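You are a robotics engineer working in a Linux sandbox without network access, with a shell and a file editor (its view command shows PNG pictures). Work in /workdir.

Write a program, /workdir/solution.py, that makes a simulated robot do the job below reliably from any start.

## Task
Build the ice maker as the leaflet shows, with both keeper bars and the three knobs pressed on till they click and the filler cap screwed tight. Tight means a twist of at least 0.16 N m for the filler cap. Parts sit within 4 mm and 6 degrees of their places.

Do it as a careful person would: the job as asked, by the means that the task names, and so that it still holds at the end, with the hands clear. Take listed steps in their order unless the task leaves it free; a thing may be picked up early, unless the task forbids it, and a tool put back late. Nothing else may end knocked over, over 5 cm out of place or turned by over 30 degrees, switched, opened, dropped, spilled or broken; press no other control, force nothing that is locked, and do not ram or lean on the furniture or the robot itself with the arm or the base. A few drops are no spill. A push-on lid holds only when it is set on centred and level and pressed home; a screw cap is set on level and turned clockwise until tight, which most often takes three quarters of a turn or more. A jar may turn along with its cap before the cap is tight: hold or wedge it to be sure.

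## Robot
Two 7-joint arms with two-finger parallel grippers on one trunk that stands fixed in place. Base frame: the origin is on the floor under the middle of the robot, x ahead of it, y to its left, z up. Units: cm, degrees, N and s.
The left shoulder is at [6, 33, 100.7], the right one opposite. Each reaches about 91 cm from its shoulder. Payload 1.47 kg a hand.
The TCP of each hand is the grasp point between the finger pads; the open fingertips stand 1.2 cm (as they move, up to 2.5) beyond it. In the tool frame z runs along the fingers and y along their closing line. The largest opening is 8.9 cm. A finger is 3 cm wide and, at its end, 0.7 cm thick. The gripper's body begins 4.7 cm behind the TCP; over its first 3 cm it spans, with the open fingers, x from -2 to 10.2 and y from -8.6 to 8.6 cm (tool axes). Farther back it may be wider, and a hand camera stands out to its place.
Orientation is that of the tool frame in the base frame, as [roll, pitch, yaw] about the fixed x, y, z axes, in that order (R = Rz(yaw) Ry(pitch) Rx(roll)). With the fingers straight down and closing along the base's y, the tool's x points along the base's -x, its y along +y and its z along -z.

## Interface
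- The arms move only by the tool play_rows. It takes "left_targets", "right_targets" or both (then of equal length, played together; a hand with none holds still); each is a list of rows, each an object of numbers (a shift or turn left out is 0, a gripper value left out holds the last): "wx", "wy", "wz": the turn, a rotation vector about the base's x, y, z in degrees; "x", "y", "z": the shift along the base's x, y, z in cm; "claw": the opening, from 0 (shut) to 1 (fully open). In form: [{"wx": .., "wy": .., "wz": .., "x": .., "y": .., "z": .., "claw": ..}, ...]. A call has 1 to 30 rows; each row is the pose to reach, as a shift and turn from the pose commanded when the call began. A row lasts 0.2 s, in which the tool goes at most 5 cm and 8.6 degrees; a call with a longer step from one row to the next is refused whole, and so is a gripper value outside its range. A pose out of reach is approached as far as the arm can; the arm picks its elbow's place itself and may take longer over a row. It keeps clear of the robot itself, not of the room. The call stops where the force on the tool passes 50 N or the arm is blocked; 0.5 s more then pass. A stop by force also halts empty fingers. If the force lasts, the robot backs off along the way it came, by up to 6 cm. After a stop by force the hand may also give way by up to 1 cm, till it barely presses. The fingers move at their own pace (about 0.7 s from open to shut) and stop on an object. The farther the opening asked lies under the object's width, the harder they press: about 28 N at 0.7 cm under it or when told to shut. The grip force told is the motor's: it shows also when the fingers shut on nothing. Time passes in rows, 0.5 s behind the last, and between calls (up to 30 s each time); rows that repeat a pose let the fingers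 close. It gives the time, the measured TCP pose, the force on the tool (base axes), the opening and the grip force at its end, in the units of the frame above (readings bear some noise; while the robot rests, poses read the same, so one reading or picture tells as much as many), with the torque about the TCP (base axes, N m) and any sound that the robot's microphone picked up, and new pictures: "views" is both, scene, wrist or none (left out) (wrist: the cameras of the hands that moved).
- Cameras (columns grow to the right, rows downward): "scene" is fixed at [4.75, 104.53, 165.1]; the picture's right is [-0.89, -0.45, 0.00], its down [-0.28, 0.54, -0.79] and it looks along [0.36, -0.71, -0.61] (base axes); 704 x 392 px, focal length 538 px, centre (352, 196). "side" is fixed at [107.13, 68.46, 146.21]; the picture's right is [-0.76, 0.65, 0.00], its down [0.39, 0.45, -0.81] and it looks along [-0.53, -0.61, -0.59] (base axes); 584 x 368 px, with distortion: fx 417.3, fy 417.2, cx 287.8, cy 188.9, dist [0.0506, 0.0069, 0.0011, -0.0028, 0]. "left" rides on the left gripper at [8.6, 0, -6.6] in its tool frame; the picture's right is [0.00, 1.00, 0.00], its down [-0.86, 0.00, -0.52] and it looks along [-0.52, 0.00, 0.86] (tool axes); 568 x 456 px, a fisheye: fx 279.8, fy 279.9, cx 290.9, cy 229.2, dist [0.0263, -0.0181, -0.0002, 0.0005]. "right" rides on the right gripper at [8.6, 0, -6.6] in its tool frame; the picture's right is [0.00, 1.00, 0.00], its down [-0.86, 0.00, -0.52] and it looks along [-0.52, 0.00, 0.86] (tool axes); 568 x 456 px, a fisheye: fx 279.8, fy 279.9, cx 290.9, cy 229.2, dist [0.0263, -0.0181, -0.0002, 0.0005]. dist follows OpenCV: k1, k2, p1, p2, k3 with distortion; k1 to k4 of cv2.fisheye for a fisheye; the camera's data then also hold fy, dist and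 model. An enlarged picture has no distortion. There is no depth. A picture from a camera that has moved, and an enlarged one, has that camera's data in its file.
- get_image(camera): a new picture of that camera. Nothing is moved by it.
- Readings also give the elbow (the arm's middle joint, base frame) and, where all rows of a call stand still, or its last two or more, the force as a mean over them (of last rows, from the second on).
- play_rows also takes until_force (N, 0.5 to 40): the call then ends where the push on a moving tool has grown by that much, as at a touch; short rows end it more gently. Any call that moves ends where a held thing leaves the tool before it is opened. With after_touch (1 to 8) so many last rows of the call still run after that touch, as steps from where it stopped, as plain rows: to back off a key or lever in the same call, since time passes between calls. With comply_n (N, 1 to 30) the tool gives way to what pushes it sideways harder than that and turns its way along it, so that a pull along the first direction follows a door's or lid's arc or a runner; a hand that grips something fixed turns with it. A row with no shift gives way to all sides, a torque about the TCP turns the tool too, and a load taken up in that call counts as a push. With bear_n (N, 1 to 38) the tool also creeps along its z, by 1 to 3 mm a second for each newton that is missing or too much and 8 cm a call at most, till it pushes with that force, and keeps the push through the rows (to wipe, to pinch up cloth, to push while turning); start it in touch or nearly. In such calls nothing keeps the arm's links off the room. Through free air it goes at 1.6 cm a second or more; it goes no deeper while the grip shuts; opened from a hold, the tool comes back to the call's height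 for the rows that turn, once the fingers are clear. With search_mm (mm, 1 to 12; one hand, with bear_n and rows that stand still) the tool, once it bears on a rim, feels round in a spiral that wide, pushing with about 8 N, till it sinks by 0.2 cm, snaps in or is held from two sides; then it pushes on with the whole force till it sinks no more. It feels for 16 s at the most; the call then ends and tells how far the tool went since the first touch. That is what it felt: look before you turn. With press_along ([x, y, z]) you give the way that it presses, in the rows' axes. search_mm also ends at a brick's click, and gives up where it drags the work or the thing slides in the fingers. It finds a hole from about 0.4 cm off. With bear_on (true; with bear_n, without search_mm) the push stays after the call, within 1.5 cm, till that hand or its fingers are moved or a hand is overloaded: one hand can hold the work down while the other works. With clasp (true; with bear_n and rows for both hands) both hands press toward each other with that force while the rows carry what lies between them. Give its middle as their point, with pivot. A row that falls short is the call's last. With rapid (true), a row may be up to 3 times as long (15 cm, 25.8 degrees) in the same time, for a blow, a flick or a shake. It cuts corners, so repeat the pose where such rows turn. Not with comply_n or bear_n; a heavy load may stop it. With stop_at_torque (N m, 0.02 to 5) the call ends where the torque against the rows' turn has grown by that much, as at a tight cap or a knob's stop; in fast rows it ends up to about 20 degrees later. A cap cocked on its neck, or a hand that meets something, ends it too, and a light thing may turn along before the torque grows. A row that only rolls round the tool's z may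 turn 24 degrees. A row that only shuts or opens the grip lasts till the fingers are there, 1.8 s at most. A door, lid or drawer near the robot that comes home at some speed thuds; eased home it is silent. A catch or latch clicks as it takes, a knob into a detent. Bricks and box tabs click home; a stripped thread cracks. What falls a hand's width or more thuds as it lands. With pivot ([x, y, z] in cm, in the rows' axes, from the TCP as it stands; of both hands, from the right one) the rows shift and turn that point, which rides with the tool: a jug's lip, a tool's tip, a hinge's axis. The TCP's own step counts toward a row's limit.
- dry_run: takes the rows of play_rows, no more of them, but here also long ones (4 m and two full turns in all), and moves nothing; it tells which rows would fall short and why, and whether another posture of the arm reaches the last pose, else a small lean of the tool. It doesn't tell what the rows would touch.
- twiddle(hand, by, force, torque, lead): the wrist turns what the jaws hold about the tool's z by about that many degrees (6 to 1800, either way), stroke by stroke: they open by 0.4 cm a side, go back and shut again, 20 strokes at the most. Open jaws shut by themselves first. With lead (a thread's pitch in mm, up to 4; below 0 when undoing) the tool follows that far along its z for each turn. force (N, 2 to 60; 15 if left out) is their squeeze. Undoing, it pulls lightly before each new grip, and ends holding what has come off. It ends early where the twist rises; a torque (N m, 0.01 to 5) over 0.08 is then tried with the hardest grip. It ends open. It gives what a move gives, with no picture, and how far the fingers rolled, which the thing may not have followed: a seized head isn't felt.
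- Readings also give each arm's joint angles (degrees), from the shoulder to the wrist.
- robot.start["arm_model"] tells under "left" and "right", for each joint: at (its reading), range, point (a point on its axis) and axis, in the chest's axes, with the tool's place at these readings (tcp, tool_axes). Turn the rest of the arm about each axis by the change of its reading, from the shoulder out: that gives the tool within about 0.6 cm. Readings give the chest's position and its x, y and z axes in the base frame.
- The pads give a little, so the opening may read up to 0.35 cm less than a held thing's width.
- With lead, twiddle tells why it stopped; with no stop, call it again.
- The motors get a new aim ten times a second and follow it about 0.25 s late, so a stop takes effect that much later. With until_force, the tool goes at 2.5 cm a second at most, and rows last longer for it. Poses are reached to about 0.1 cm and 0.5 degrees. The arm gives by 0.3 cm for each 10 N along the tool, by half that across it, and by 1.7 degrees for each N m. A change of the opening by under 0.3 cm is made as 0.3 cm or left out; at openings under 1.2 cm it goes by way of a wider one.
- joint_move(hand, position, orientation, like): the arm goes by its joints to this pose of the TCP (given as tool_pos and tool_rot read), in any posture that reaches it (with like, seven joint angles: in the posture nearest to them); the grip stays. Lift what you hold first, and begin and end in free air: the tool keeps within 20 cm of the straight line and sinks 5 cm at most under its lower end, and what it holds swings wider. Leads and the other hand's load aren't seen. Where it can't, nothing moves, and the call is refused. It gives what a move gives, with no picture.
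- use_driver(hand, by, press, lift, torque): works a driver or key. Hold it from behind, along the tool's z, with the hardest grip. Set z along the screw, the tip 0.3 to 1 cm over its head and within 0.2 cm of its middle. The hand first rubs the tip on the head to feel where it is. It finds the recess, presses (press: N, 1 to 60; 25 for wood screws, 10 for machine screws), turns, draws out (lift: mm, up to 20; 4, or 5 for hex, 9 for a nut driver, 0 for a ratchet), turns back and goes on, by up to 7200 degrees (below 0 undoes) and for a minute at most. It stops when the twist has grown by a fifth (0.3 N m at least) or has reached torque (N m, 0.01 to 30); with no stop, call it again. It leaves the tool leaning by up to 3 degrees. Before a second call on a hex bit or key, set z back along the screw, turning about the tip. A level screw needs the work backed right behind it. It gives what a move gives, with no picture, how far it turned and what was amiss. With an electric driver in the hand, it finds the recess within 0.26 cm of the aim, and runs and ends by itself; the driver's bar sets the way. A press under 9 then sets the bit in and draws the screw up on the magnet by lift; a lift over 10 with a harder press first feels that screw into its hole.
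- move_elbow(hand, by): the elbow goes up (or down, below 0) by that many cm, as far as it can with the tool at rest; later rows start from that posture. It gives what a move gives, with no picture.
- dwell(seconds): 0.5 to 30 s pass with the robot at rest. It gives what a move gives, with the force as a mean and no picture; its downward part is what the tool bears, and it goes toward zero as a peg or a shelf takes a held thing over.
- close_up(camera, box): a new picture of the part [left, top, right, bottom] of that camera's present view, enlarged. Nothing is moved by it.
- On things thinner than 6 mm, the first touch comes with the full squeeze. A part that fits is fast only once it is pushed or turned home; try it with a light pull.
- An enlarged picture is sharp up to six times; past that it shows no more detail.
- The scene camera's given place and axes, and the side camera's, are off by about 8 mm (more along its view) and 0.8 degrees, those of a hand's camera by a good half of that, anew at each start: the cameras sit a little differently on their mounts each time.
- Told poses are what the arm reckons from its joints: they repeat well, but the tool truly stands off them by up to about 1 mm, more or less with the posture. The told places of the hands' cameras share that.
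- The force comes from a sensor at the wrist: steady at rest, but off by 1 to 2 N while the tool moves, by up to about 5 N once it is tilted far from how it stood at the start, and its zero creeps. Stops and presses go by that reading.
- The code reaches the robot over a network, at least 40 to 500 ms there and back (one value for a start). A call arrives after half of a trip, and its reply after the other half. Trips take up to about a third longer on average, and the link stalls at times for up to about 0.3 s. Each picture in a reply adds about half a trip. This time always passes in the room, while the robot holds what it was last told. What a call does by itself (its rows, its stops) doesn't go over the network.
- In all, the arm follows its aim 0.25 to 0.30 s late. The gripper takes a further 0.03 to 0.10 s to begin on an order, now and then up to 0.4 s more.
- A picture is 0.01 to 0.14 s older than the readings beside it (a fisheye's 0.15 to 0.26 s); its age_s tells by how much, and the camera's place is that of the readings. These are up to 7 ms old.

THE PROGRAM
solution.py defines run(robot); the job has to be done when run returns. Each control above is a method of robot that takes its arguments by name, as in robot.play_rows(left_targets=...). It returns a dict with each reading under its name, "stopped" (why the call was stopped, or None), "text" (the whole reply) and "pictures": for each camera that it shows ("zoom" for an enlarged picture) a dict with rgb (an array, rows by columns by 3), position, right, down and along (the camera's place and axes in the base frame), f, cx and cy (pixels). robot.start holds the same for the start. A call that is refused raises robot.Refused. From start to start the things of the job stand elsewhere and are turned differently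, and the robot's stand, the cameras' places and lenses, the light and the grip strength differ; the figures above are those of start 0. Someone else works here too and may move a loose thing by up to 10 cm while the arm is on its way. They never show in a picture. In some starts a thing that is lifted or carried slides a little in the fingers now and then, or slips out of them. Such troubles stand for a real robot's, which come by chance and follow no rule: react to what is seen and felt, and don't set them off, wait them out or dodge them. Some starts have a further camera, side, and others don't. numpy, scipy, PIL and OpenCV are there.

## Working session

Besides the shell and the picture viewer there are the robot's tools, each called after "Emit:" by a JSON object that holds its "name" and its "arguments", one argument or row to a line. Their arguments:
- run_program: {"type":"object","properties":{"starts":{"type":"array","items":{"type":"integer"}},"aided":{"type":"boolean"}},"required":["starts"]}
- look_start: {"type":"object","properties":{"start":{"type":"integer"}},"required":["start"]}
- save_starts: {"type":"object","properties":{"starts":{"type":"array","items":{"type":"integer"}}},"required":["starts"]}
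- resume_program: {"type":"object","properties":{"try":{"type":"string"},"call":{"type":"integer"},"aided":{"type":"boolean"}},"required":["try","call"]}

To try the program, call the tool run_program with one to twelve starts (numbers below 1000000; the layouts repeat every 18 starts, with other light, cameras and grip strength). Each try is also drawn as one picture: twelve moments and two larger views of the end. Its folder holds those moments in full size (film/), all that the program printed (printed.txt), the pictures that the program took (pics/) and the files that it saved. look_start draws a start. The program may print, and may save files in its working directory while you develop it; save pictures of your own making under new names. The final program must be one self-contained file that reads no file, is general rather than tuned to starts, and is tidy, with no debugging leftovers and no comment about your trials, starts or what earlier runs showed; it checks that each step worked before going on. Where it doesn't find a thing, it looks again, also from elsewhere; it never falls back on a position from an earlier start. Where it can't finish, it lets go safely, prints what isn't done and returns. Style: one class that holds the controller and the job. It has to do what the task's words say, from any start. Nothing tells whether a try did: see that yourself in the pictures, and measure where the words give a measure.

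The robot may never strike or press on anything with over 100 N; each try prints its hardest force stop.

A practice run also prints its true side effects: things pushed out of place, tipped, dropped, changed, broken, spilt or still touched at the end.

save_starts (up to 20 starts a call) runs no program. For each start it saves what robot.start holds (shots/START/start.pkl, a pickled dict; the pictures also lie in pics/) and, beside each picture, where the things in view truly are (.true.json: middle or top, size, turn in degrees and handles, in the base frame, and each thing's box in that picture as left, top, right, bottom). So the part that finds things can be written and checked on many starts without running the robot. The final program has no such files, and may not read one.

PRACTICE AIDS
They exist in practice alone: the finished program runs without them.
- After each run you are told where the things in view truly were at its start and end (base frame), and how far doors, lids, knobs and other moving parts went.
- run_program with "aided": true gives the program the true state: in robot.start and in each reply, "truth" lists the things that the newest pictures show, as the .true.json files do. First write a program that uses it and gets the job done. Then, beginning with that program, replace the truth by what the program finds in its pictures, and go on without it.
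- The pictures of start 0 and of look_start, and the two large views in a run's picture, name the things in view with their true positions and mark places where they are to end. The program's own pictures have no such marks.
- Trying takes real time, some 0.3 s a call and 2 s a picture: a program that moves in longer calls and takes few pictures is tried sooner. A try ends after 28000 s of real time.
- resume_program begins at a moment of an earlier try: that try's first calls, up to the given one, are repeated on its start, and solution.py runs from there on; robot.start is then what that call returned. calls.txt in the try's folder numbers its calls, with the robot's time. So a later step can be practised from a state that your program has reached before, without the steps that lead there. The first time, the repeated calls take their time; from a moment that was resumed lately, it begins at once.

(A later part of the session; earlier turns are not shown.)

View /workdir/v/b.png

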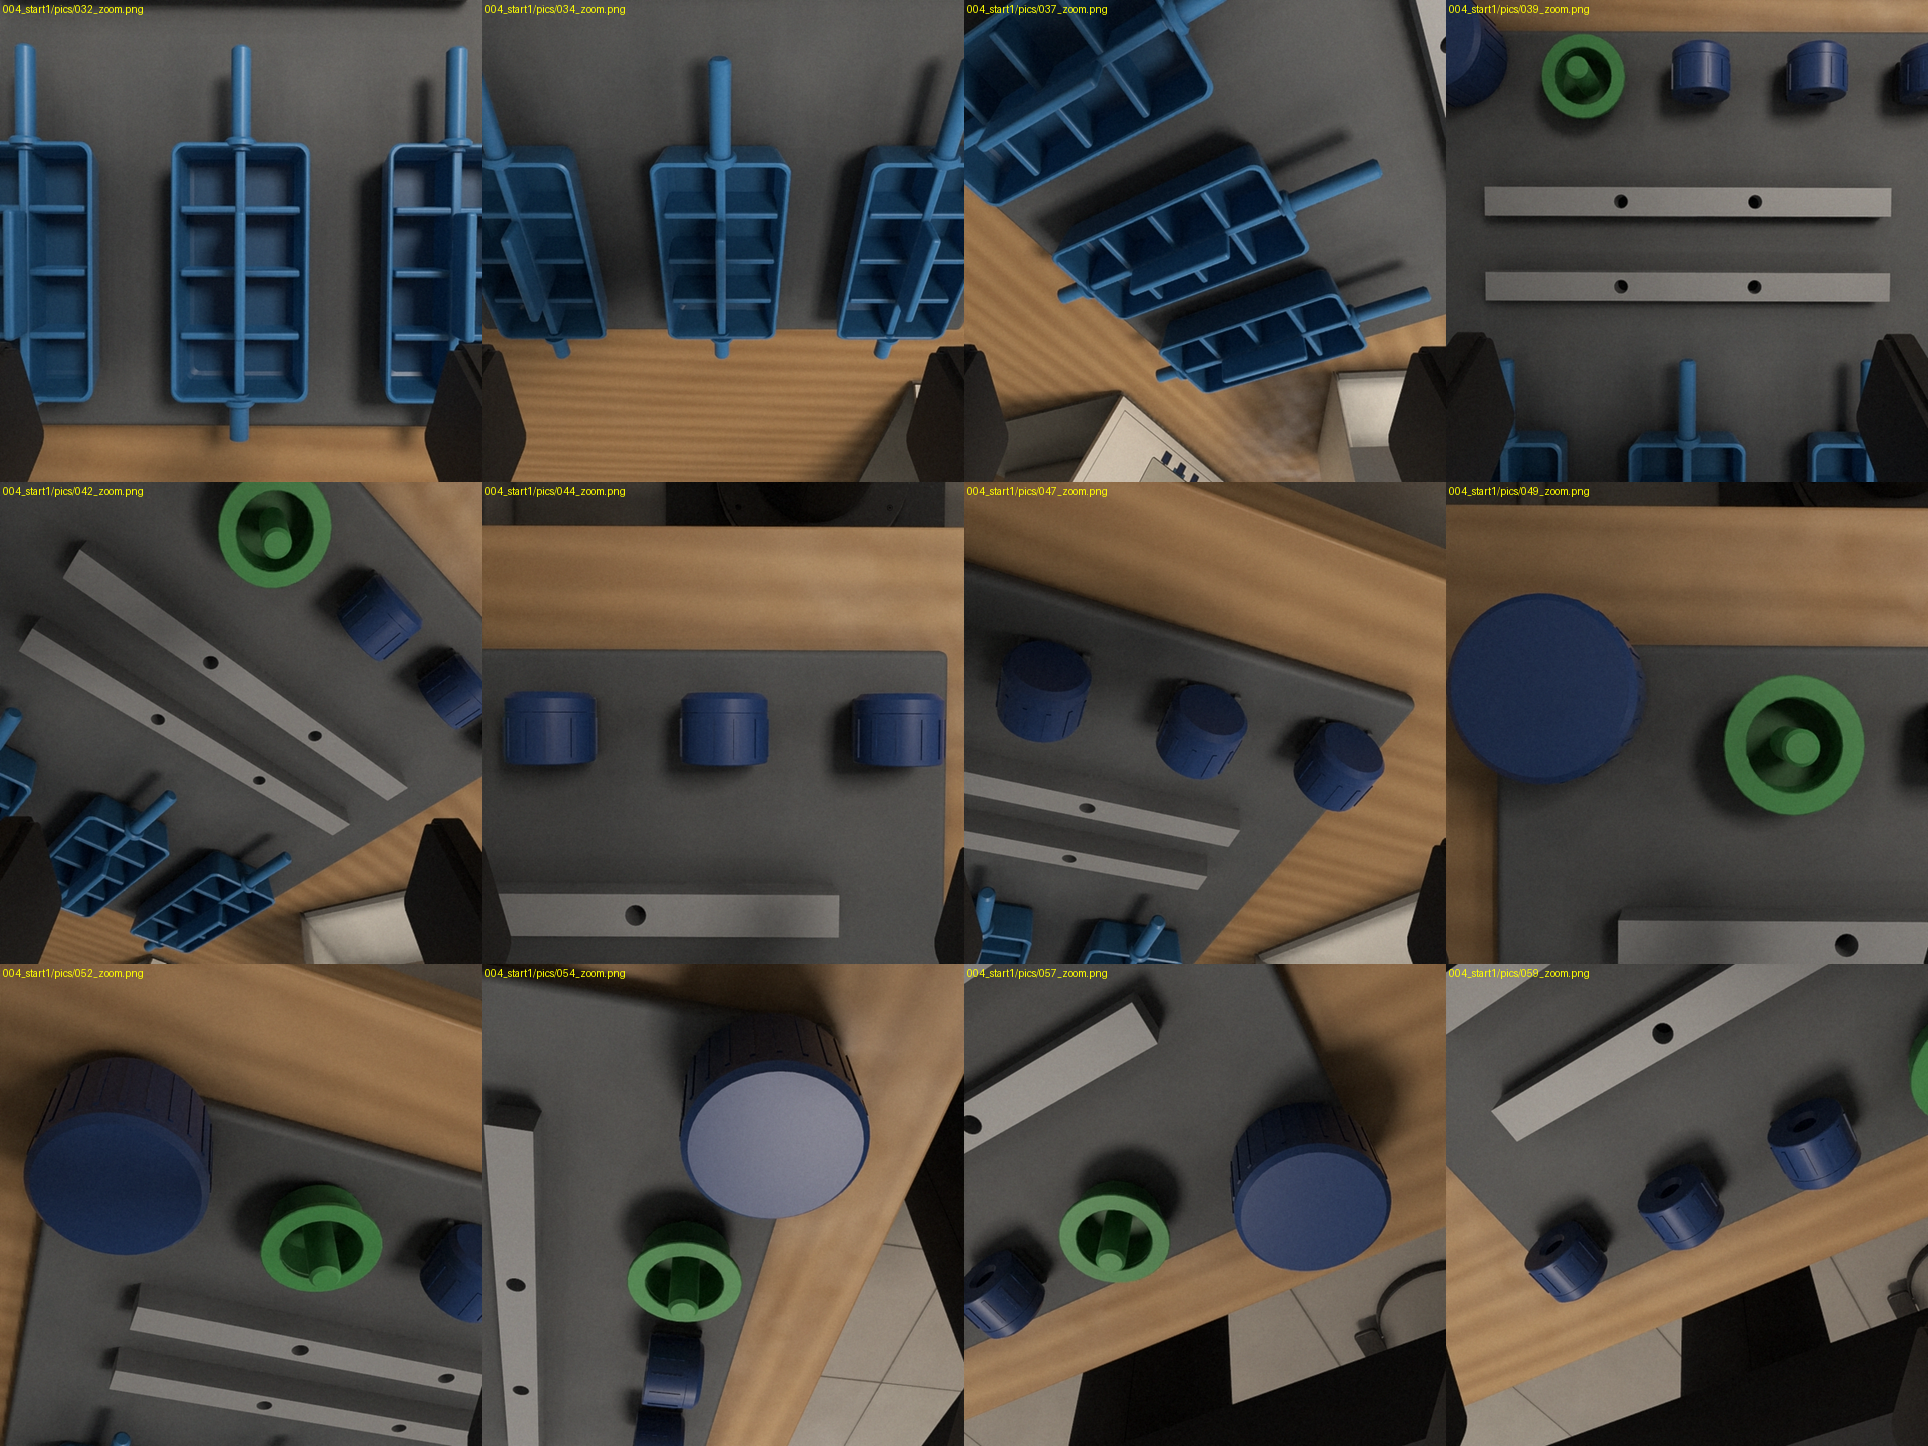

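```bash
cd /workdir; cat > lib1.py <<'E'
import numpy as np, cv2, pickle
from scipy.spatial.transform import Rotation as Rot
def turn(axis,deg): return Rot.from_rotvec(np.array(axis,float)*deg,degrees=True).as_matrix()
def Rz(a): return turn([0,0,1],a)
def Ry(a): return turn([0,1,0],a)
def Rx(a): return turn([1,0,0],a)
DOWN=np.diag([-1.,1,-1])
def rv(R): return Rot.from_matrix(R).as_rotvec(degrees=True)
SH={'left':np.array([6,33,100.7]),'right':np.array([6,-33,100.7])}
def tool(az,lean=0,roll=0): return Rz(az)@Ry(lean)@Rx(roll)@DOWN
def lookat(P,dist,az,el):
    al=np.array([np.cos(np.radians(az))*np.cos(np.radians(el)),np.sin(np.radians(az))*np.cos(np.radians(el)),-np.sin(np.radians(el))])
    R=tool(az,el-59)
    return np.array(P)-al*dist-R@np.array([8.6,0,-6.6]),R
class Dev:
    def __init__(s,robot):
        s.r=robot; s.last=robot.start; s.log=[]
    def pose(s,h):
        return np.array(s.last[h+'_tool_pos']),Rot.from_euler('xyz',s.last[h+'_tool_rot'],degrees=True).as_matrix()
    def split(s,h,p,R,cur=False):
        M=R@DOWN.T
        az=np.degrees(np.arctan2(M[1,0]-M[0,1],M[0,0]+M[1,1]))
        d=p-SH[h]; mid=np.degrees(np.arctan2(d[1],d[0]))+180
        if cur:
            j=s.last[h+'_joint angles'][6]; mid+=j if h=='left' else -j
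        az=mid+(az-mid+180)%360-180
        return az,rv(M@Rz(-az))
    def say(s,h,tag=''):
        L=s.last
        print(tag,h,L[h+'_tool_pos'],L[h+'_tool_rot'],'F',L[h+'_contact_force'],'T',L[h+'_torque'],'w',L[h+'_gripper_width'],L[h+'_grasp_force'],L['stopped'],L[h+'_joint angles'],'t',L['t'],[l for l in L['text'].split('\n') if not l.startswith(('left','right','chest','t:'))] or '')
    def move(s,h,p=None,R=None,claw=None,step=4.0,astep=7.5,hold=0,verbose=False,**kw):
        p0,R0=s.pose(h)
        p=p0 if p is None else np.array(p,float); R=R0 if R is None else R
        a0,t0=s.split(h,p0,R0,True); a1,t1=s.split(h,p,R)
        if abs(rv(R@R0.T)).max()<10: a1=a0+(a1-a0+180)%360-180
        n=int(max(1,np.ceil(np.linalg.norm(p-p0)/step),np.ceil(np.hypot(a1-a0,np.linalg.norm(t1-t0)*1.2)/astep)))
        path=[(p0+(p-p0)*f,Rot.from_rotvec(t0+(t1-t0)*f,degrees=True).as_matrix()@tool(a0+(a1-a0)*f)) for f in np.arange(1,n+1)/n]
        path+=[path[-1]]*hold
        k=0
        while k<len(path):
            m=30 if abs(a1-a0)<160 else 20
            rows=[]
            for q,Q in path[k:k+m]:
                r=dict(zip(('x','y','z','wx','wy','wz'),map(float,[*(q-p0),*rv(Q@R0.T)])))
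                if claw is not None: r['claw']=float(claw)
                rows.append(r)
            k+=m
            s.last=s.r.play_rows(**{h+'_targets':rows},**(kw if k>=len(path) else {}))
            p0,R0=path[min(k,len(path))-1]
            if s.last['stopped']: break
        if verbose: print(s.last['text'])
        pm,Rm=s.pose(h)
        s.say(h,'err %s %s'%(np.round(pm-p,2),np.round(rv(Rm@R.T),1)))
        return s.last
    def rel(s,h,d,**kw):
        return s.move(h,s.pose(h)[0]+np.array(d,float),**kw)
    def grip(s,h,w):
        s.last=s.r.play_rows(**{h+'_targets':[{'claw':float(np.clip(w/8.9,0,1))}]}); s.say(h,'grip')
    def px(s,h,P):
        p,R=s.pose(h); c=p+R@np.array([8.6,0,-6.6]); d=R.T@(np.array(P,float)-c)
        x,y,z=d[1],d@[-.8564,0,-.5164],d@[-.5164,0,.8564]
        r=np.hypot(x,y)+1e-9; th=np.arctan2(r,z); pic=s.r.start['pictures'][h]
        return pic['cx']+pic['f']*th*x/r,pic['cy']+pic['f']*th*y/r
    def keep(s,r,h,tag):
        for k,pic in r['pictures'].items():
            s.log.append(dict(tag=tag,hand=h,pic=pic,pose=s.pose(h),width=s.last[h+'_gripper_width'],read={k:v for k,v in r.items() if k!='pictures'}))
    def zoom(s,h,P,half,tag=''):
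        u,v=s.px(h,P)
        r=s.r.close_up(camera=h,box=[int(max(0,u-half)),int(max(0,v-half)),int(min(568,u+half)),int(min(456,v+half))])
        s.keep(r,h,tag); return r
    def snap(s,h,tag=''):
        r=s.r.get_image(camera=h); s.keep(r,h,tag); return r
    def save(s): pickle.dump(s.log,open('log.pkl','wb'))
E
cat > e3.py <<'E'
def run(robot):
    d=Dev(robot)
    d.move('left',[45,25,108],tool(180))
    d.move('right',[45,-25,108],tool(180))
    for i in range(3): d.move('right',[45,-25,108],tool(180))
    for i in range(4): d.rel('right',[0.05,0,0])
    for i in range(4): d.rel('right',[0,-0.05,0])
    print(robot.dry_run(right_targets=[dict(x=40,z=-20)]))
    F=[51.2,10.7,81]
    for az,el,dist in ((180,90,30),(155,60,30),(110,55,30),(65,45,28),(65,88,28),(20,50,30),(200,70,28),(245,50,28),(245,85,26),(290,55,28)):
        p,R=lookat(F,dist,az,el)
        d.move('left',p,R)
        r=d.zoom('left',F,135,'frame')
    print({k:v for k,v in r.items() if k!='pictures'})
    for F,L,tag in (([41.3,43.6,77],((270,85,28),(180,88,26),(180,55,28),(130,50,28),(90,45,26),(225,45,27),(45,50,28)),'drawer'),([59.6,35.6,77],((90,85,28),(180,88,26),(45,45,28),(130,55,28),(240,55,28),(300,45,28)),'cover')):
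      for az,el,dist in L:
        p,R=lookat(F,dist,az,el)
        d.move('left',p,R)
        d.zoom('left',F,135,tag)
    d.move('left',[45,35,108],tool(180))
    for F,h,L,tag in (([58.1,-18,77],115,((180,88,20),(180,60,22),(130,50,22),(90,40,22),(90,88,20),(45,45,22),(270,45,22),(230,55,22)),'tray'),([44.5,-18,76],130,((180,88,22),(90,88,22),(130,50,22),(250,50,22)),'bar'),([36.2,-11.8,76],70,((180,88,18),(180,40,20),(135,45,20),(90,88,18),(60,45,20),(270,50,20)),'knob'),([36,-26.5,76],95,((180,88,18),(180,40,20),(120,45,20),(90,88,18),(240,45,20)),'cap')):
      for az,el,dist in L:
        p,R=lookat(F,dist,az,el)
        d.move('right',p,R)
        d.zoom('right',F,h,tag)
    d.save()
E
cat lib1.py e3.py > solution.py
```

```text
(no output)
```

Emit:
{"name": "run_program", "arguments": {
  "starts": [1],
  "aided": true
}}

```text
start 1: the program ran to its end; ended at 182 s after 113 calls; force stops 0; side effects: none; picture: runs/005_start1/film.png
truly, at the start (base frame, cm): ice maker frame middle [51.2, 10.7, 80.0], turned -25.0 degrees; ice drawer middle [41.3, 43.6, 77.0], turned 98.0 degrees; ice tray middle [58.1, -9.2, 76.5], turned -90.0 degrees; ice tray middle [58.1, -18.0, 76.5], turned -90.0 degrees; ice tray middle [58.2, -26.8, 76.5], turned -90.0 degrees; ice maker cover middle [59.6, 35.6, 76.8], turned -95.0 degrees; water strainer middle [36.5, -23.0, 76.3], turned -90.0 degrees; keeper bar middle [46.6, -18.0, 75.4], turned -90.0 degrees; keeper bar middle [42.4, -18.0, 75.4], turned -90.0 degrees; twist knob middle [36.2, -6.2, 76.2], turned -90.0 degrees; twist knob middle [36.2, -11.8, 76.2], turned -90.0 degrees; twist knob middle [36.2, -17.4, 76.2], turned -90.0 degrees; filler cap middle [35.0, -29.8, 76.3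], turned -170.0 degrees; ice maker parts board middle [50.0, -18.0, 74.5], turned -90.0 degrees; ice maker leaflet middle [83.5, 14.9, 87.3], turned -95.0 degrees; ice maker top board middle [50.7, 36.4, 74.4], turned -95.0 degrees
truly, at the end (base frame, cm): ice maker frame middle [51.2, 10.7, 80.0], turned -25.0 degrees; ice drawer middle [41.3, 43.6, 77.0], turned 98.0 degrees; ice tray middle [58.1, -9.2, 76.5], turned -90.0 degrees; ice tray middle [58.1, -18.0, 76.5], turned -90.0 degrees; ice tray middle [58.2, -26.8, 76.5], turned -90.0 degrees; ice maker cover middle [59.6, 35.6, 76.8], turned -95.0 degrees; water strainer middle [36.5, -23.0, 76.3], turned -90.0 degrees; keeper bar middle [46.6, -18.0, 75.4], turned -90.0 degrees; keeper bar middle [42.4, -18.0, 75.4], turned -90.0 degrees; twist knob middle [36.2, -6.2, 76.2], turned -90.0 degrees; twist knob middle [36.2, -11.8, 76.2], turned -90.0 degrees; twist knob middle [36.2, -17.4, 76.2], turned -90.0 degrees; filler cap middle [35.0, -29.8, 76.3], turned -170.0 degrees; ice maker parts board middle [50.0, -18.0, 74.5], turned -90.0 degrees; ice maker top board middle [50.7, 36.4, 74.4], turned -95.0 degrees
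w 8.88 0.1 stopped in row 6 (right hand): the arm was blocked (forearm on something outside); the commanded pose is now the measured one [-107.3, 15.1, 146.6, 151.2, -28.4, 42.8, -1.9] t 170.7 ['the right forearm leant on something, up to 22 N', 'hardest press of base, trunk or arm so far: 77 N', 'stops so far: 4', 'stopped in row 6 (right hand): the arm was blocked (forearm on something outside); the commanded pose is now the measured one']
err [ 0.01 -0.02 -0.01] [0.2 0.  0. ] right [41.05, -26.52, 85.41] [-179.8, 19.0, 0.1] F [-0.3, 0.5, -0.1] T [-0.09, -0.02, 0.03] w 8.88 0.2 None [-115.1, -4.6, 123.3, 132.0, 7.2, 64.5, 3.4] t 173.7 ['the right forearm leant on something, up to 37 N', 'hardest press of base, trunk or arm so far: 77 N', 'stops so far: 4']
err [ 1.5   1.81 -0.2 ] [-0.8  1.3 30.7] right [39.6, -28.33, 85.62] [178.5, 14.4, -29.7] F [-0.1, 0.5, 0.0] T [-0.09, 0.0, 0.03] w 8.88 0.0 stopped in row 6 (right hand): the arm was blocked (forearm on something outside); the commanded pose is now the measured one [-122.1, 9.1, 126.6, 141.2, -0.4, 57.0, 35.4] t 175.9 ['the right forearm leant on something, up to 22 N', 'hardest press of base, trunk or arm so far: 77 N', 'stops so far: 5', 'stopped in row 6 (right hand): the arm was blocked (forearm on something outside); the commanded pose is now the measured one']
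err [ 3.24 -3.99  1.28] [34.  23.5 50.1] right [39.24, -26.8, 85.33] [174.4, 10.6, -36.8] F [-0.2, 0.1, -0.3] T [-0.03, -0.02, 0.0] w 8.88 0.0 stopped in row 3 (right hand): the arm was blocked (forearm on something outside); the commanded pose is now the measured one [-121.3, 9.8, 130.1, 142.6, -4.5, 55.3, 49.2] t 178.4 ['the right forearm leant on something, up to 55 N', 'hardest press of base, trunk or arm so far: 77 N', 'stops so far: 6', 'stopped in row 3 (right hand): the arm was blocked (forearm on something outside); the commanded pose is now the measured one']
err [ 0.88 -2.14 -0.53] [ -2.8  -5.5 -71.7] right [38.98, -25.0, 85.29] [175.4, 10.3, -12.7] F [-0.4, 0.5, -0.4] T [-0.08, -0.05, 0.01] w 8.88 0.0 stopped in row 5 (right hand): the arm was blocked (forearm on something outside); the commanded pose is now the measured one [-114.6, 10.0, 128.4, 142.4, -8.7, 55.5, 32.9] t 181.2 ['the right forearm leant on something, up to 53 N', 'hardest press of base, trunk or arm so far: 77 N', 'stops so far: 7', 'stopped in row 5 (right hand): the arm was blocked (forearm on something outside); the commanded pose is now the measured one']
```

```bash
cd /workdir; ls runs/005_start1; cut -c1-420 runs/005_start1/printed.txt | sed -e 's/ F \[.*None//' 
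```

```text
calls.txt
film
film.png
log.pkl
pics
printed.txt
solution.py
err [ 0.03 -0.07  0.03] [ 0.  -0.2  0.1] left [45.03, 24.93, 108.03] [-180.0, -0.2, 0.1] [-3.8, -16.2, 13.1, 114.6, 3.7, 81.0, 8.3] t 6.2 
err [-0.05 -0.06  0.02] [-0.2 -0.1 -0.2] right [44.95, -25.06, 108.02] [179.8, -0.1, -0.2] [-38.2, -22.0, 40.6, 114.2, 14.1, 83.0, -1.2] t 12.5 
err [0.03 0.05 0.03] [0.3 0.2 0.2] right [45.03, -24.95, 108.03] [-179.7, 0.2, 0.2] [-38.1, -21.5, 40.5, 113.9, 14.2, 83.2, -1.6] t 13.4 
err [ 0.01  0.04 -0.09] [-0.1 -0.1  0.2] right [45.01, -24.96, 107.91] [179.9, -0.1, 0.2] [-38.0, -21.8, 40.7, 114.2, 14.0, 82.8, -1.4] t 14.3 
err [-0.07 -0.01  0.05] [-0.1 -0.1 -0.3] right [44.93, -25.01, 108.05] [179.9, -0.1, -0.3] [-38.1, -22.0, 40.5, 114.2, 14.1, 83.0, -1.1] t 15.3 
err [ 0.04  0.01 -0.02] [0. 0. 0.] right [45.02, -25.0, 108.03] [179.9, -0.1, -0.3] [-38.1, -21.8, 40.6, 114.0, 14.0, 83.0, -1.0] t 16.2 
err [-0.06 -0.02 -0.01] [0. 0. 0.] right [45.01, -25.02, 108.02] [179.9, -0.1, -0.3] [-38.1, -21.8, 40.6, 114.1, 14.0, 83.0, -1.0] t 17.2 
err [ 0.11 -0.02 -0.01] [0. 0. 0.] right [45.17, -25.04, 108.01] [179.9, -0.1, -0.3] [-38.2, -21.5, 40.7, 113.8, 13.8, 82.9, -0.9] t 18.1 
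err [-0.06  0.    0.  ] [0. 0. 0.] right [45.16, -25.04, 108.01] [179.9, -0.1, -0.3] [-38.2, -21.5, 40.7, 113.9, 13.8, 82.9, -0.9] t 19.1 
err [0.   0.05 0.  ] [0. 0. 0.] right [45.16, -25.04, 108.01] [179.9, -0.1, -0.3] [-38.2, -21.5, 40.7, 113.9, 13.8, 82.9, -0.9] t 20.0 
err [ 0.05 -0.07  0.  ] [0. 0. 0.] right [45.21, -25.16, 108.01] [179.9, -0.1, -0.3] [-38.2, -21.4, 40.7, 113.8, 13.7, 82.9, -1.0] t 20.9 
err [0.   0.06 0.  ] [0. 0. 0.] right [45.21, -25.15, 108.01] [179.9, -0.1, -0.3] [-38.2, -21.4, 40.7, 113.8, 13.7, 82.9, -1.0] t 21.8 
err [-0.06 -0.1   0.02] [0. 0. 0.] right [45.15, -25.3, 108.03] [179.9, -0.1, -0.3] [-38.2, -21.5, 40.5, 113.9, 13.8, 82.9, -1.2] t 22.8 
{'stopped': None, 'text': 'right hand would fall short: row 1 (row 1: the arm is stretched; short by 10.4 cm and 0.0 degrees; no clear posture reaches the last pose from here)', 'right hand would fall short': 'row 1 (row 1: the arm is stretched; short by 10.4 cm and 0.0 degrees; no clear posture reaches the last pose from here)', 'truth': [{'name': 'ice maker frame', 'centre': [51.2, 10.7, 80.0], 'size': [21.2, 14.0,
err [-0.02  0.02  0.03] [0.3 0.2 0.2] left [47.21, 10.72, 100.94] [-179.7, -30.8, 0.0] [-3.1, -22.2, 34.5, 138.9, -6.9, 33.5, 37.2] t 24.8 
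err [ 0.05  0.03 -0.02] [-0.3  0.3  0.1] left [57.16, 7.98, 100.21] [179.6, -0.9, -24.9] [-0.7, 20.4, 32.6, 88.4, -11.0, 73.6, 8.3] t 27.3 
err [-0.03 -0.01 -0.01] [-0.1 -0.  -0.1] left [53.96, 3.01, 99.58] [180.0, 3.9, -70.1] [1.2, 25.5, 41.2, 84.4, -18.7, 80.0, -26.2] t 29.8 
err [-0.01  0.03 -0.04] [ 0.2 -0.3 -0.2] left [47.02, 1.8, 96.44] [-179.8, 14.3, -115.2] [0.4, 17.0, 48.3, 101.9, -26.9, 74.2, -58.0] t 32.2 
err [ 0.05 -0.02  0.07] [-0.2  0.2  0.3] left [52.66, 13.71, 99.11] [179.9, -29.3, -114.7] [-31.2, 14.3, 46.0, 103.5, 19.4, 73.2, -107.2] t 34.9 
err [-0.07  0.03 -0.02] [0.4 0.  0.1] left [41.96, 7.39, 98.79] [179.6, 9.1, -160.0] [-24.0, -18.8, 57.6, 124.9, 9.5, 60.5, -131.4] t 37.7 
err [ 0.02 -0.04 -0.  ] [0.2 0.1 0. ] left [53.47, 11.48, 99.19] [-179.8, -11.0, 20.0] [-77.0, -43.9, 84.3, 108.6, 41.0, 70.0, 16.8] t 44.4 
err [-0.04  0.    0.01] [ 0.  -0.2  0. ] left [54.74, 18.38, 97.29] [179.8, 8.9, 65.0] [-99.2, -42.2, 90.4, 102.2, 49.6, 86.5, 47.1] t 46.9 
err [ 0.06  0.04 -0.01] [0.1 0.2 0.2] left [50.17, 8.41, 97.19] [-179.8, -26.0, 65.1] [-74.7, -64.9, 82.2, 102.7, 39.9, 81.1, 67.2] t 49.1 
err [-0.07 -0.03 -0.02] [ 0.3 -0.1 -0.1] left [48.73, 17.27, 97.93] [179.8, 3.8, 109.9] [-79.3, -54.5, 72.4, 116.5, 54.8, 87.6, 89.1] t 51.9 
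{'stopped': None, 'text': '1.79 times; it has an f, cx and cy of its own', '1.79 times; it has an f, cx and cy of its own': '', 'truth': [{'name': 'ice maker frame', 'centre': [51.2, 10.7, 80.0], 'size': [21.2, 14.0, 12.0], 'yaw': -25.0, 'tilt': 0, 'foot_top_z': [74.0, 86.0]}, {'name': 'ice drawer', 'centre': [41.3, 43.6, 77.0], 'size': [20.0, 14.6, 4.4], 'yaw': 98.0, 'tilt': 0, 'foot_top_z': [74.8, 79.2]}, {'name': 
err [-0.01  0.01  0.05] [-0.5  0.3 -0.1] left [41.29, 41.21, 95.24] [-179.7, -25.5, 89.8] [-78.9, -63.3, 66.8, 141.2, 35.7, 65.9, 52.1] t 54.4 
err [ 0.01  0.   -0.05] [-0.3 -0.5 -0. ] left [37.9, 43.6, 92.99] [179.7, -29.5, 0.1] [-41.7, -45.6, 21.7, 167.4, 47.8, 36.8, -56.9] t 58.2 
err [ 0.01 -0.01  0.02] [0.3 0.  0.2] left [48.33, 43.59, 93.97] [-179.7, 4.0, 0.2] [-63.6, -2.6, 49.5, 122.7, 0.9, 62.8, -14.4] t 60.6 
err [ 0.03  0.03 -0.04] [0.2 0.1 0. ] left [46.78, 37.14, 93.24] [-180.0, 9.2, -50.0] [-58.4, -8.7, 54.4, 127.6, -0.5, 62.8, -54.3] t 63.1 
err [-0.09  0.03  0.01] [-0.1  0.1 -0.3] left [41.21, 35.19, 91.07] [179.9, 13.9, -90.3] [-41.6, -24.9, 43.9, 145.8, 3.9, 52.8, -93.1] t 65.4 
err [ 0.11 -0.06  0.01] [-0.1  0.1  0.1] left [47.88, 50.01, 91.78] [-180.0, 14.1, 45.1] [-67.4, 13.6, 46.2, 111.7, -4.2, 71.9, 25.9] t 70.2 
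err [-0.01  0.   -0.02] [ 0.2  0.2 -0.2] left [35.3, 37.61, 93.26] [179.7, 9.0, -135.2] [-31.2, -43.1, 24.9, 158.2, 14.1, 55.4, -153.9] t 77.0 
err [-0.04 -0.01 -0.04] [0.2 0.1 0.5] left [59.56, 37.99, 95.15] [179.9, -25.8, -89.5] [-37.7, 19.9, 26.1, 98.3, 17.6, 70.3, -109.0] t 79.9 
err [-0.02 -0.08  0.03] [ 0.2 -0.1 -0.1] left [56.17, 35.52, 93.07] [-179.8, -29.1, -0.2] [-30.4, -6.3, 28.4, 141.6, 13.7, 15.2, -13.9] t 83.8 
err [0.01 0.09 0.07] [ 0.1  0.2 -0.1] left [52.64, 28.72, 92.55] [179.8, 13.9, -135.1] [-17.2, -2.9, 26.4, 129.8, -14.2, 45.7, -116.4] t 88.6 
err [-0.01 -0.04 -0.01] [ 0.2 -0.2  0.2] left [64.1, 30.18, 93.94] [-179.7, 4.0, -49.8] [-14.0, 26.5, 22.7, 87.7, -13.6, 70.8, -38.2] t 92.1 
err [ 0.05 -0.04  0.01] [-0.  -0.2 -0.1] left [63.16, 41.64, 93.96] [179.8, 3.9, 59.9] [-12.8, 24.0, 3.7, 89.5, 1.8, 68.9, 49.8] t 96.2 
err [-0.02  0.07  0.  ] [-0.2 -0.1 -0.1] left [54.65, 44.21, 92.48] [-180.0, 14.2, 119.9] [-14.8, 6.2, -3.5, 118.1, 17.7, 54.1, 91.3] t 99.1 
err [0.03 0.03 0.01] [-0.  -0.   0.1] left [45.03, 35.03, 108.01] [180.0, 0.0, 0.1] [-6.1, -17.0, 2.6, 115.8, 0.8, 81.2, -3.6] t 103.7 
err [ 0.01 -0.03 -0.02] [-0.1  0.2 -0.2] right [54.49, -18.03, 87.03] [179.9, -28.8, -0.2] [-92.6, -10.4, 111.6, 142.2, -5.5, 7.0, 27.1] t 106.1 
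err [-0.03  0.06  0.04] [ 0.  -0.2  0.1] right [60.59, -17.94, 89.34] [-180.0, -1.2, 0.1] [-127.0, -28.3, 135.7, 100.8, 22.4, 58.9, 0.6] t 108.1 
err [ 0.03 -0.04 -0.03] [0.3 0.1 0.1] right [61.1, -21.58, 88.65] [-179.9, 9.3, -49.9] [-133.6, -34.6, 132.2, 94.0, 34.4, 71.1, 38.5] t 110.7 
err [-0.01 -0.05  0.04] [-0.2 -0.1 -0.1] right [58.09, -24.62, 87.74] [-179.9, 18.8, -90.1] [-128.9, -26.8, 124.6, 110.8, 46.9, 63.2, 63.1] t 113.1 
err [ 0.    0.04 -0.02] [-0.1  0.2  0.1] right [58.1, -14.34, 87.03] [179.8, -29.1, -89.8] [-106.1, -51.4, 117.8, 90.0, 17.3, 72.6, 102.4] t 115.9 
err [-0.09  0.05 -0.03] [ 0.3 -0.1 -0.3] right [54.04, -21.92, 88.2] [179.9, 14.3, -135.3] [-92.6, -21.3, 100.3, 128.6, 44.5, 43.8, 114.0] t 118.7 
err [ 0.11 -0.08  0.05] [0.3 0.2 0.4] right [58.21, -12.46, 88.28] [-179.8, 13.7, 90.4] [-126.8, -30.4, 146.9, 95.3, 3.9, 64.2, -69.3] t 126.9 
err [-0.06  0.08 -0.04] [-0.1  0.3 -0.3] right [60.34, -15.18, 89.0] [-179.8, 4.3, 49.7] [-130.9, -31.6, 142.4, 93.3, 18.0, 65.7, -42.7] t 129.2 
err [4.84 2.1  0.03] [-6.7  8.3 11.8] right [45.79, -15.9, 88.07] [173.9, -19.9, 14.4] F [-0.1, 0.1, -0.5] T [-0.02, -0.04, -0.01] w 8.88 0.0 stopped in row 9 (right hand): the arm was blocked (forearm on something outside); the commanded pose is now the measured one [-112.4, 11.6, 136.7, 147.1, -39.0, 27.8, 43.0] t 132.6 ['the right forearm leant on something, up to 43 N', 'stops so far: 1', 'stopped in row 9 (right
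err [-0.01 -0.01  0.04] [ 0.1 -0.3 -0.3] right [44.49, -14.46, 88.08] [-179.7, -28.9, -90.4] [-105.8, -13.8, 140.8, 119.4, -16.1, 67.6, 133.4] t 136.6 ['stops so far: 1']
err [ 0.04 -0.01  0.  ] [ 0.1 -0.2  0.6] right [47.51, -21.55, 87.68] [-179.8, 8.9, -49.4] [-120.4, -3.6, 131.9, 129.2, 13.3, 53.3, 52.5] t 139.3 ['stops so far: 1']
err [-0.07  0.03 -0.05] [ 0.  -0.2 -0.3] right [46.01, -13.63, 87.63] [179.8, 8.9, 69.7] [-118.6, -7.9, 146.2, 123.9, -2.0, 56.1, -40.8] t 143.8 ['stops so far: 1']
err [2.28 0.76 0.2 ] [-7.3  5.9 10.3] right [34.79, -11.04, 84.25] [172.7, -22.3, 13.5] F [0.1, 0.0, -0.5] T [0.0, -0.03, -0.01] w 8.88 0.0 stopped in row 11 (right hand): the arm was blocked (forearm on something outside); the commanded pose is now the measured one [-111.8, 16.2, 152.1, 158.7, -54.7, 29.8, 75.3] t 147.7 ['the right forearm leant on something, up to 79 N', 'hardest press of base, trunk or arm so far:
err [-0.01  0.01  0.  ] [0.  0.1 0. ] right [41.23, -11.79, 85.42] [-180.0, 19.1, 0.0] [-106.8, -15.8, 131.1, 121.4, 21.0, 67.7, 12.1] t 150.2 ['hardest press of base, trunk or arm so far: 77 N', 'stops so far: 2']
err [-0.03  0.01  0.06] [ 0.   0.1 -0.3] right [39.14, -14.76, 85.88] [179.9, 14.1, -45.3] [-101.7, 6.9, 124.5, 140.5, 9.8, 49.2, 61.8] t 153.0 ['hardest press of base, trunk or arm so far: 77 N', 'stops so far: 2']
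err [ 0.08 -0.05 -0.01] [-0.1 -0.2  0.3] right [36.28, -8.16, 84.04] [-179.8, -29.1, -89.8] [-90.0, -16.4, 137.7, 124.3, -9.6, 65.3, 142.3] t 156.0 ['hardest press of base, trunk or arm so far: 77 N', 'stops so far: 2']
err [ 0.74  4.15 -0.83] [-17.4   2.   11.2] right [34.84, -11.29, 84.99] [-174.7, -2.7, -108.2] F [-0.1, 0.3, -0.3] T [-0.05, -0.03, -0.01] w 8.88 0.0 stopped in row 7 (right hand): the arm was blocked (forearm on something outside); the commanded pose is now the measured one [-94.1, 14.2, 133.2, 148.5, -24.1, 43.4, 165.9] t 159.1 ['the right forearm leant on something, up to 47 N', 'hardest press of base, trunk or a
err [-0.02  0.03 -0.01] [-0.3  0.1  0.4] right [36.18, -8.44, 86.14] [-179.9, 9.3, 90.4] [-49.3, 24.6, 95.0, 134.9, -35.8, 60.6, -21.0] t 166.6 ['hardest press of base, trunk or arm so far: 77 N', 'stops so far: 3']
err [ 2.65 13.83  1.31] [-26.2  21.9  58.7] right [34.96, -12.67, 85.36] [169.4, 2.0, 63.0] F [0.1, 0.3, -0.4] T [-0.07, -0.02, -0.01] w 8.88 0.1 stopped in row 6 (right hand): the arm was blocked (forearm on something outside); the commanded pose is now the measured one [-107.3, 15.1, 146.6, 151.2, -28.4, 42.8, -1.9] t 170.7 ['the right forearm leant on something, up to 22 N', 'hardest press of base, trunk or arm so
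err [ 0.01 -0.02 -0.01] [0.2 0.  0. ] right [41.05, -26.52, 85.41] [-179.8, 19.0, 0.1] [-115.1, -4.6, 123.3, 132.0, 7.2, 64.5, 3.4] t 173.7 ['the right forearm leant on something, up to 37 N', 'hardest press of base, trunk or arm so far: 77 N', 'stops so far: 4']
err [ 1.5   1.81 -0.2 ] [-0.8  1.3 30.7] right [39.6, -28.33, 85.62] [178.5, 14.4, -29.7] F [-0.1, 0.5, 0.0] T [-0.09, 0.0, 0.03] w 8.88 0.0 stopped in row 6 (right hand): the arm was blocked (forearm on something outside); the commanded pose is now the measured one [-122.1, 9.1, 126.6, 141.2, -0.4, 57.0, 35.4] t 175.9 ['the right forearm leant on something, up to 22 N', 'hardest press of base, trunk or arm so far: 7
err [ 3.24 -3.99  1.28] [34.  23.5 50.1] right [39.24, -26.8, 85.33] [174.4, 10.6, -36.8] F [-0.2, 0.1, -0.3] T [-0.03, -0.02, 0.0] w 8.88 0.0 stopped in row 3 (right hand): the arm was blocked (forearm on something outside); the commanded pose is now the measured one [-121.3, 9.8, 130.1, 142.6, -4.5, 55.3, 49.2] t 178.4 ['the right forearm leant on something, up to 55 N', 'hardest press of base, trunk or arm so far:
err [ 0.88 -2.14 -0.53] [ -2.8  -5.5 -71.7] right [38.98, -25.0, 85.29] [175.4, 10.3, -12.7] F [-0.4, 0.5, -0.4] T [-0.08, -0.05, 0.01] w 8.88 0.0 stopped in row 5 (right hand): the arm was blocked (forearm on something outside); the commanded pose is now the measured one [-114.6, 10.0, 128.4, 142.4, -8.7, 55.5, 32.9] t 181.2 ['the right forearm leant on something, up to 53 N', 'hardest press of base, trunk or arm so
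```

```bash
cd /workdir; python3 - <<'E'
import pickle,numpy as np
L=pickle.load(open('runs/005_start1/log.pkl','rb'))
print(L[0]['read'].keys())
from scipy.spatial.transform import Rotation as Rot
d=pickle.load(open('shots/1/start.pkl','rb'))
def fk(h,q):
    m=d['arm_model'][h]; R=np.eye(3); t=np.zeros(3); pts=[]
    for a,p,ax,qq in zip(m['at'],m['point'],m['axis'],q):
        p=np.array(p);ax=np.array(ax)/np.linalg.norm(ax)
        pts.append(R@p+t+[0,0,100.7])
        Q=Rot.from_rotvec(ax*(qq-a),degrees=True).as_matrix()
        t=R@(p-Q@p)+t; R=R@Q
    return np.array(pts),R@m['tcp']+t+[0,0,100.7]
for q in ([-112.4, 11.6, 136.7, 147.1, -39.0, 27.8, 43.0],[-111.8, 16.2, 152.1, 158.7, -54.7, 29.8, 75.3],[-94.1, 14.2, 133.2, 148.5, -24.1, 43.4, 165.9],[-107.3, 15.1, 146.6, 151.2, -28.4, 42.8, -1.9],[-122.1, 9.1, 126.6, 141.2, -0.4, 57.0, 35.4],[-121.3, 9.8, 130.1, 142.6, -4.5, 55.3, 49.2],[-101.7, 6.9, 124.5, 140.5, 9.8, 49.2, 61.8],[-115.1, -4.6, 123.3, 132.0, 7.2, 64.5, 3.4]):
    p,t=fk('right',q); print(np.round(p[2:5],1).tolist(),np.round(t,1))
E
ls runs/005_start1/film
```

```text
dict_keys(['stopped', 'text', '1.78 times; it has an f, cx and cy of its own', 'truth'])
[[3.8, -38.4, 129.4], [8.5, -36.4, 130.2], [33.1, -21.8, 109.8]] [ 45.8 -15.9  88.1]
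[[3.0, -40.6, 128.8], [6.9, -37.4, 130.1], [24.7, -17.7, 107.0]] [ 34.8 -11.1  84.3]
[[5.5, -40.2, 129.1], [9.6, -37.0, 130.0], [29.0, -15.9, 109.7]] [ 34.9 -11.3  85. ]
[[3.7, -40.3, 129.0], [7.7, -37.1, 130.1], [27.6, -16.5, 109.8]] [ 34.9 -12.7  85.4]
[[3.5, -36.9, 129.6], [8.8, -36.5, 130.1], [37.9, -31.6, 111.2]] [ 39.6 -28.3  85.6]
[[3.4, -37.3, 129.6], [8.6, -36.5, 130.1], [37.1, -29.3, 110.9]] [ 39.2 -26.8  85.3]
[[5.3, -36.4, 129.8], [10.1, -34.4, 130.1], [36.2, -21.2, 110.7]] [ 39.1 -14.8  85.9]
[[7.0, -30.9, 129.9], [12.2, -30.1, 129.7], [41.9, -27.1, 111.2]] [ 41.1 -26.5  85.4]
00_0s.png
01_12s.png
02_30s.png
03_43s.png
04_54s.png
05_70s.png
06_89s.png
07_104s.png
08_119s.png
09_137s.png
10_164s.png
11_182s.png
```

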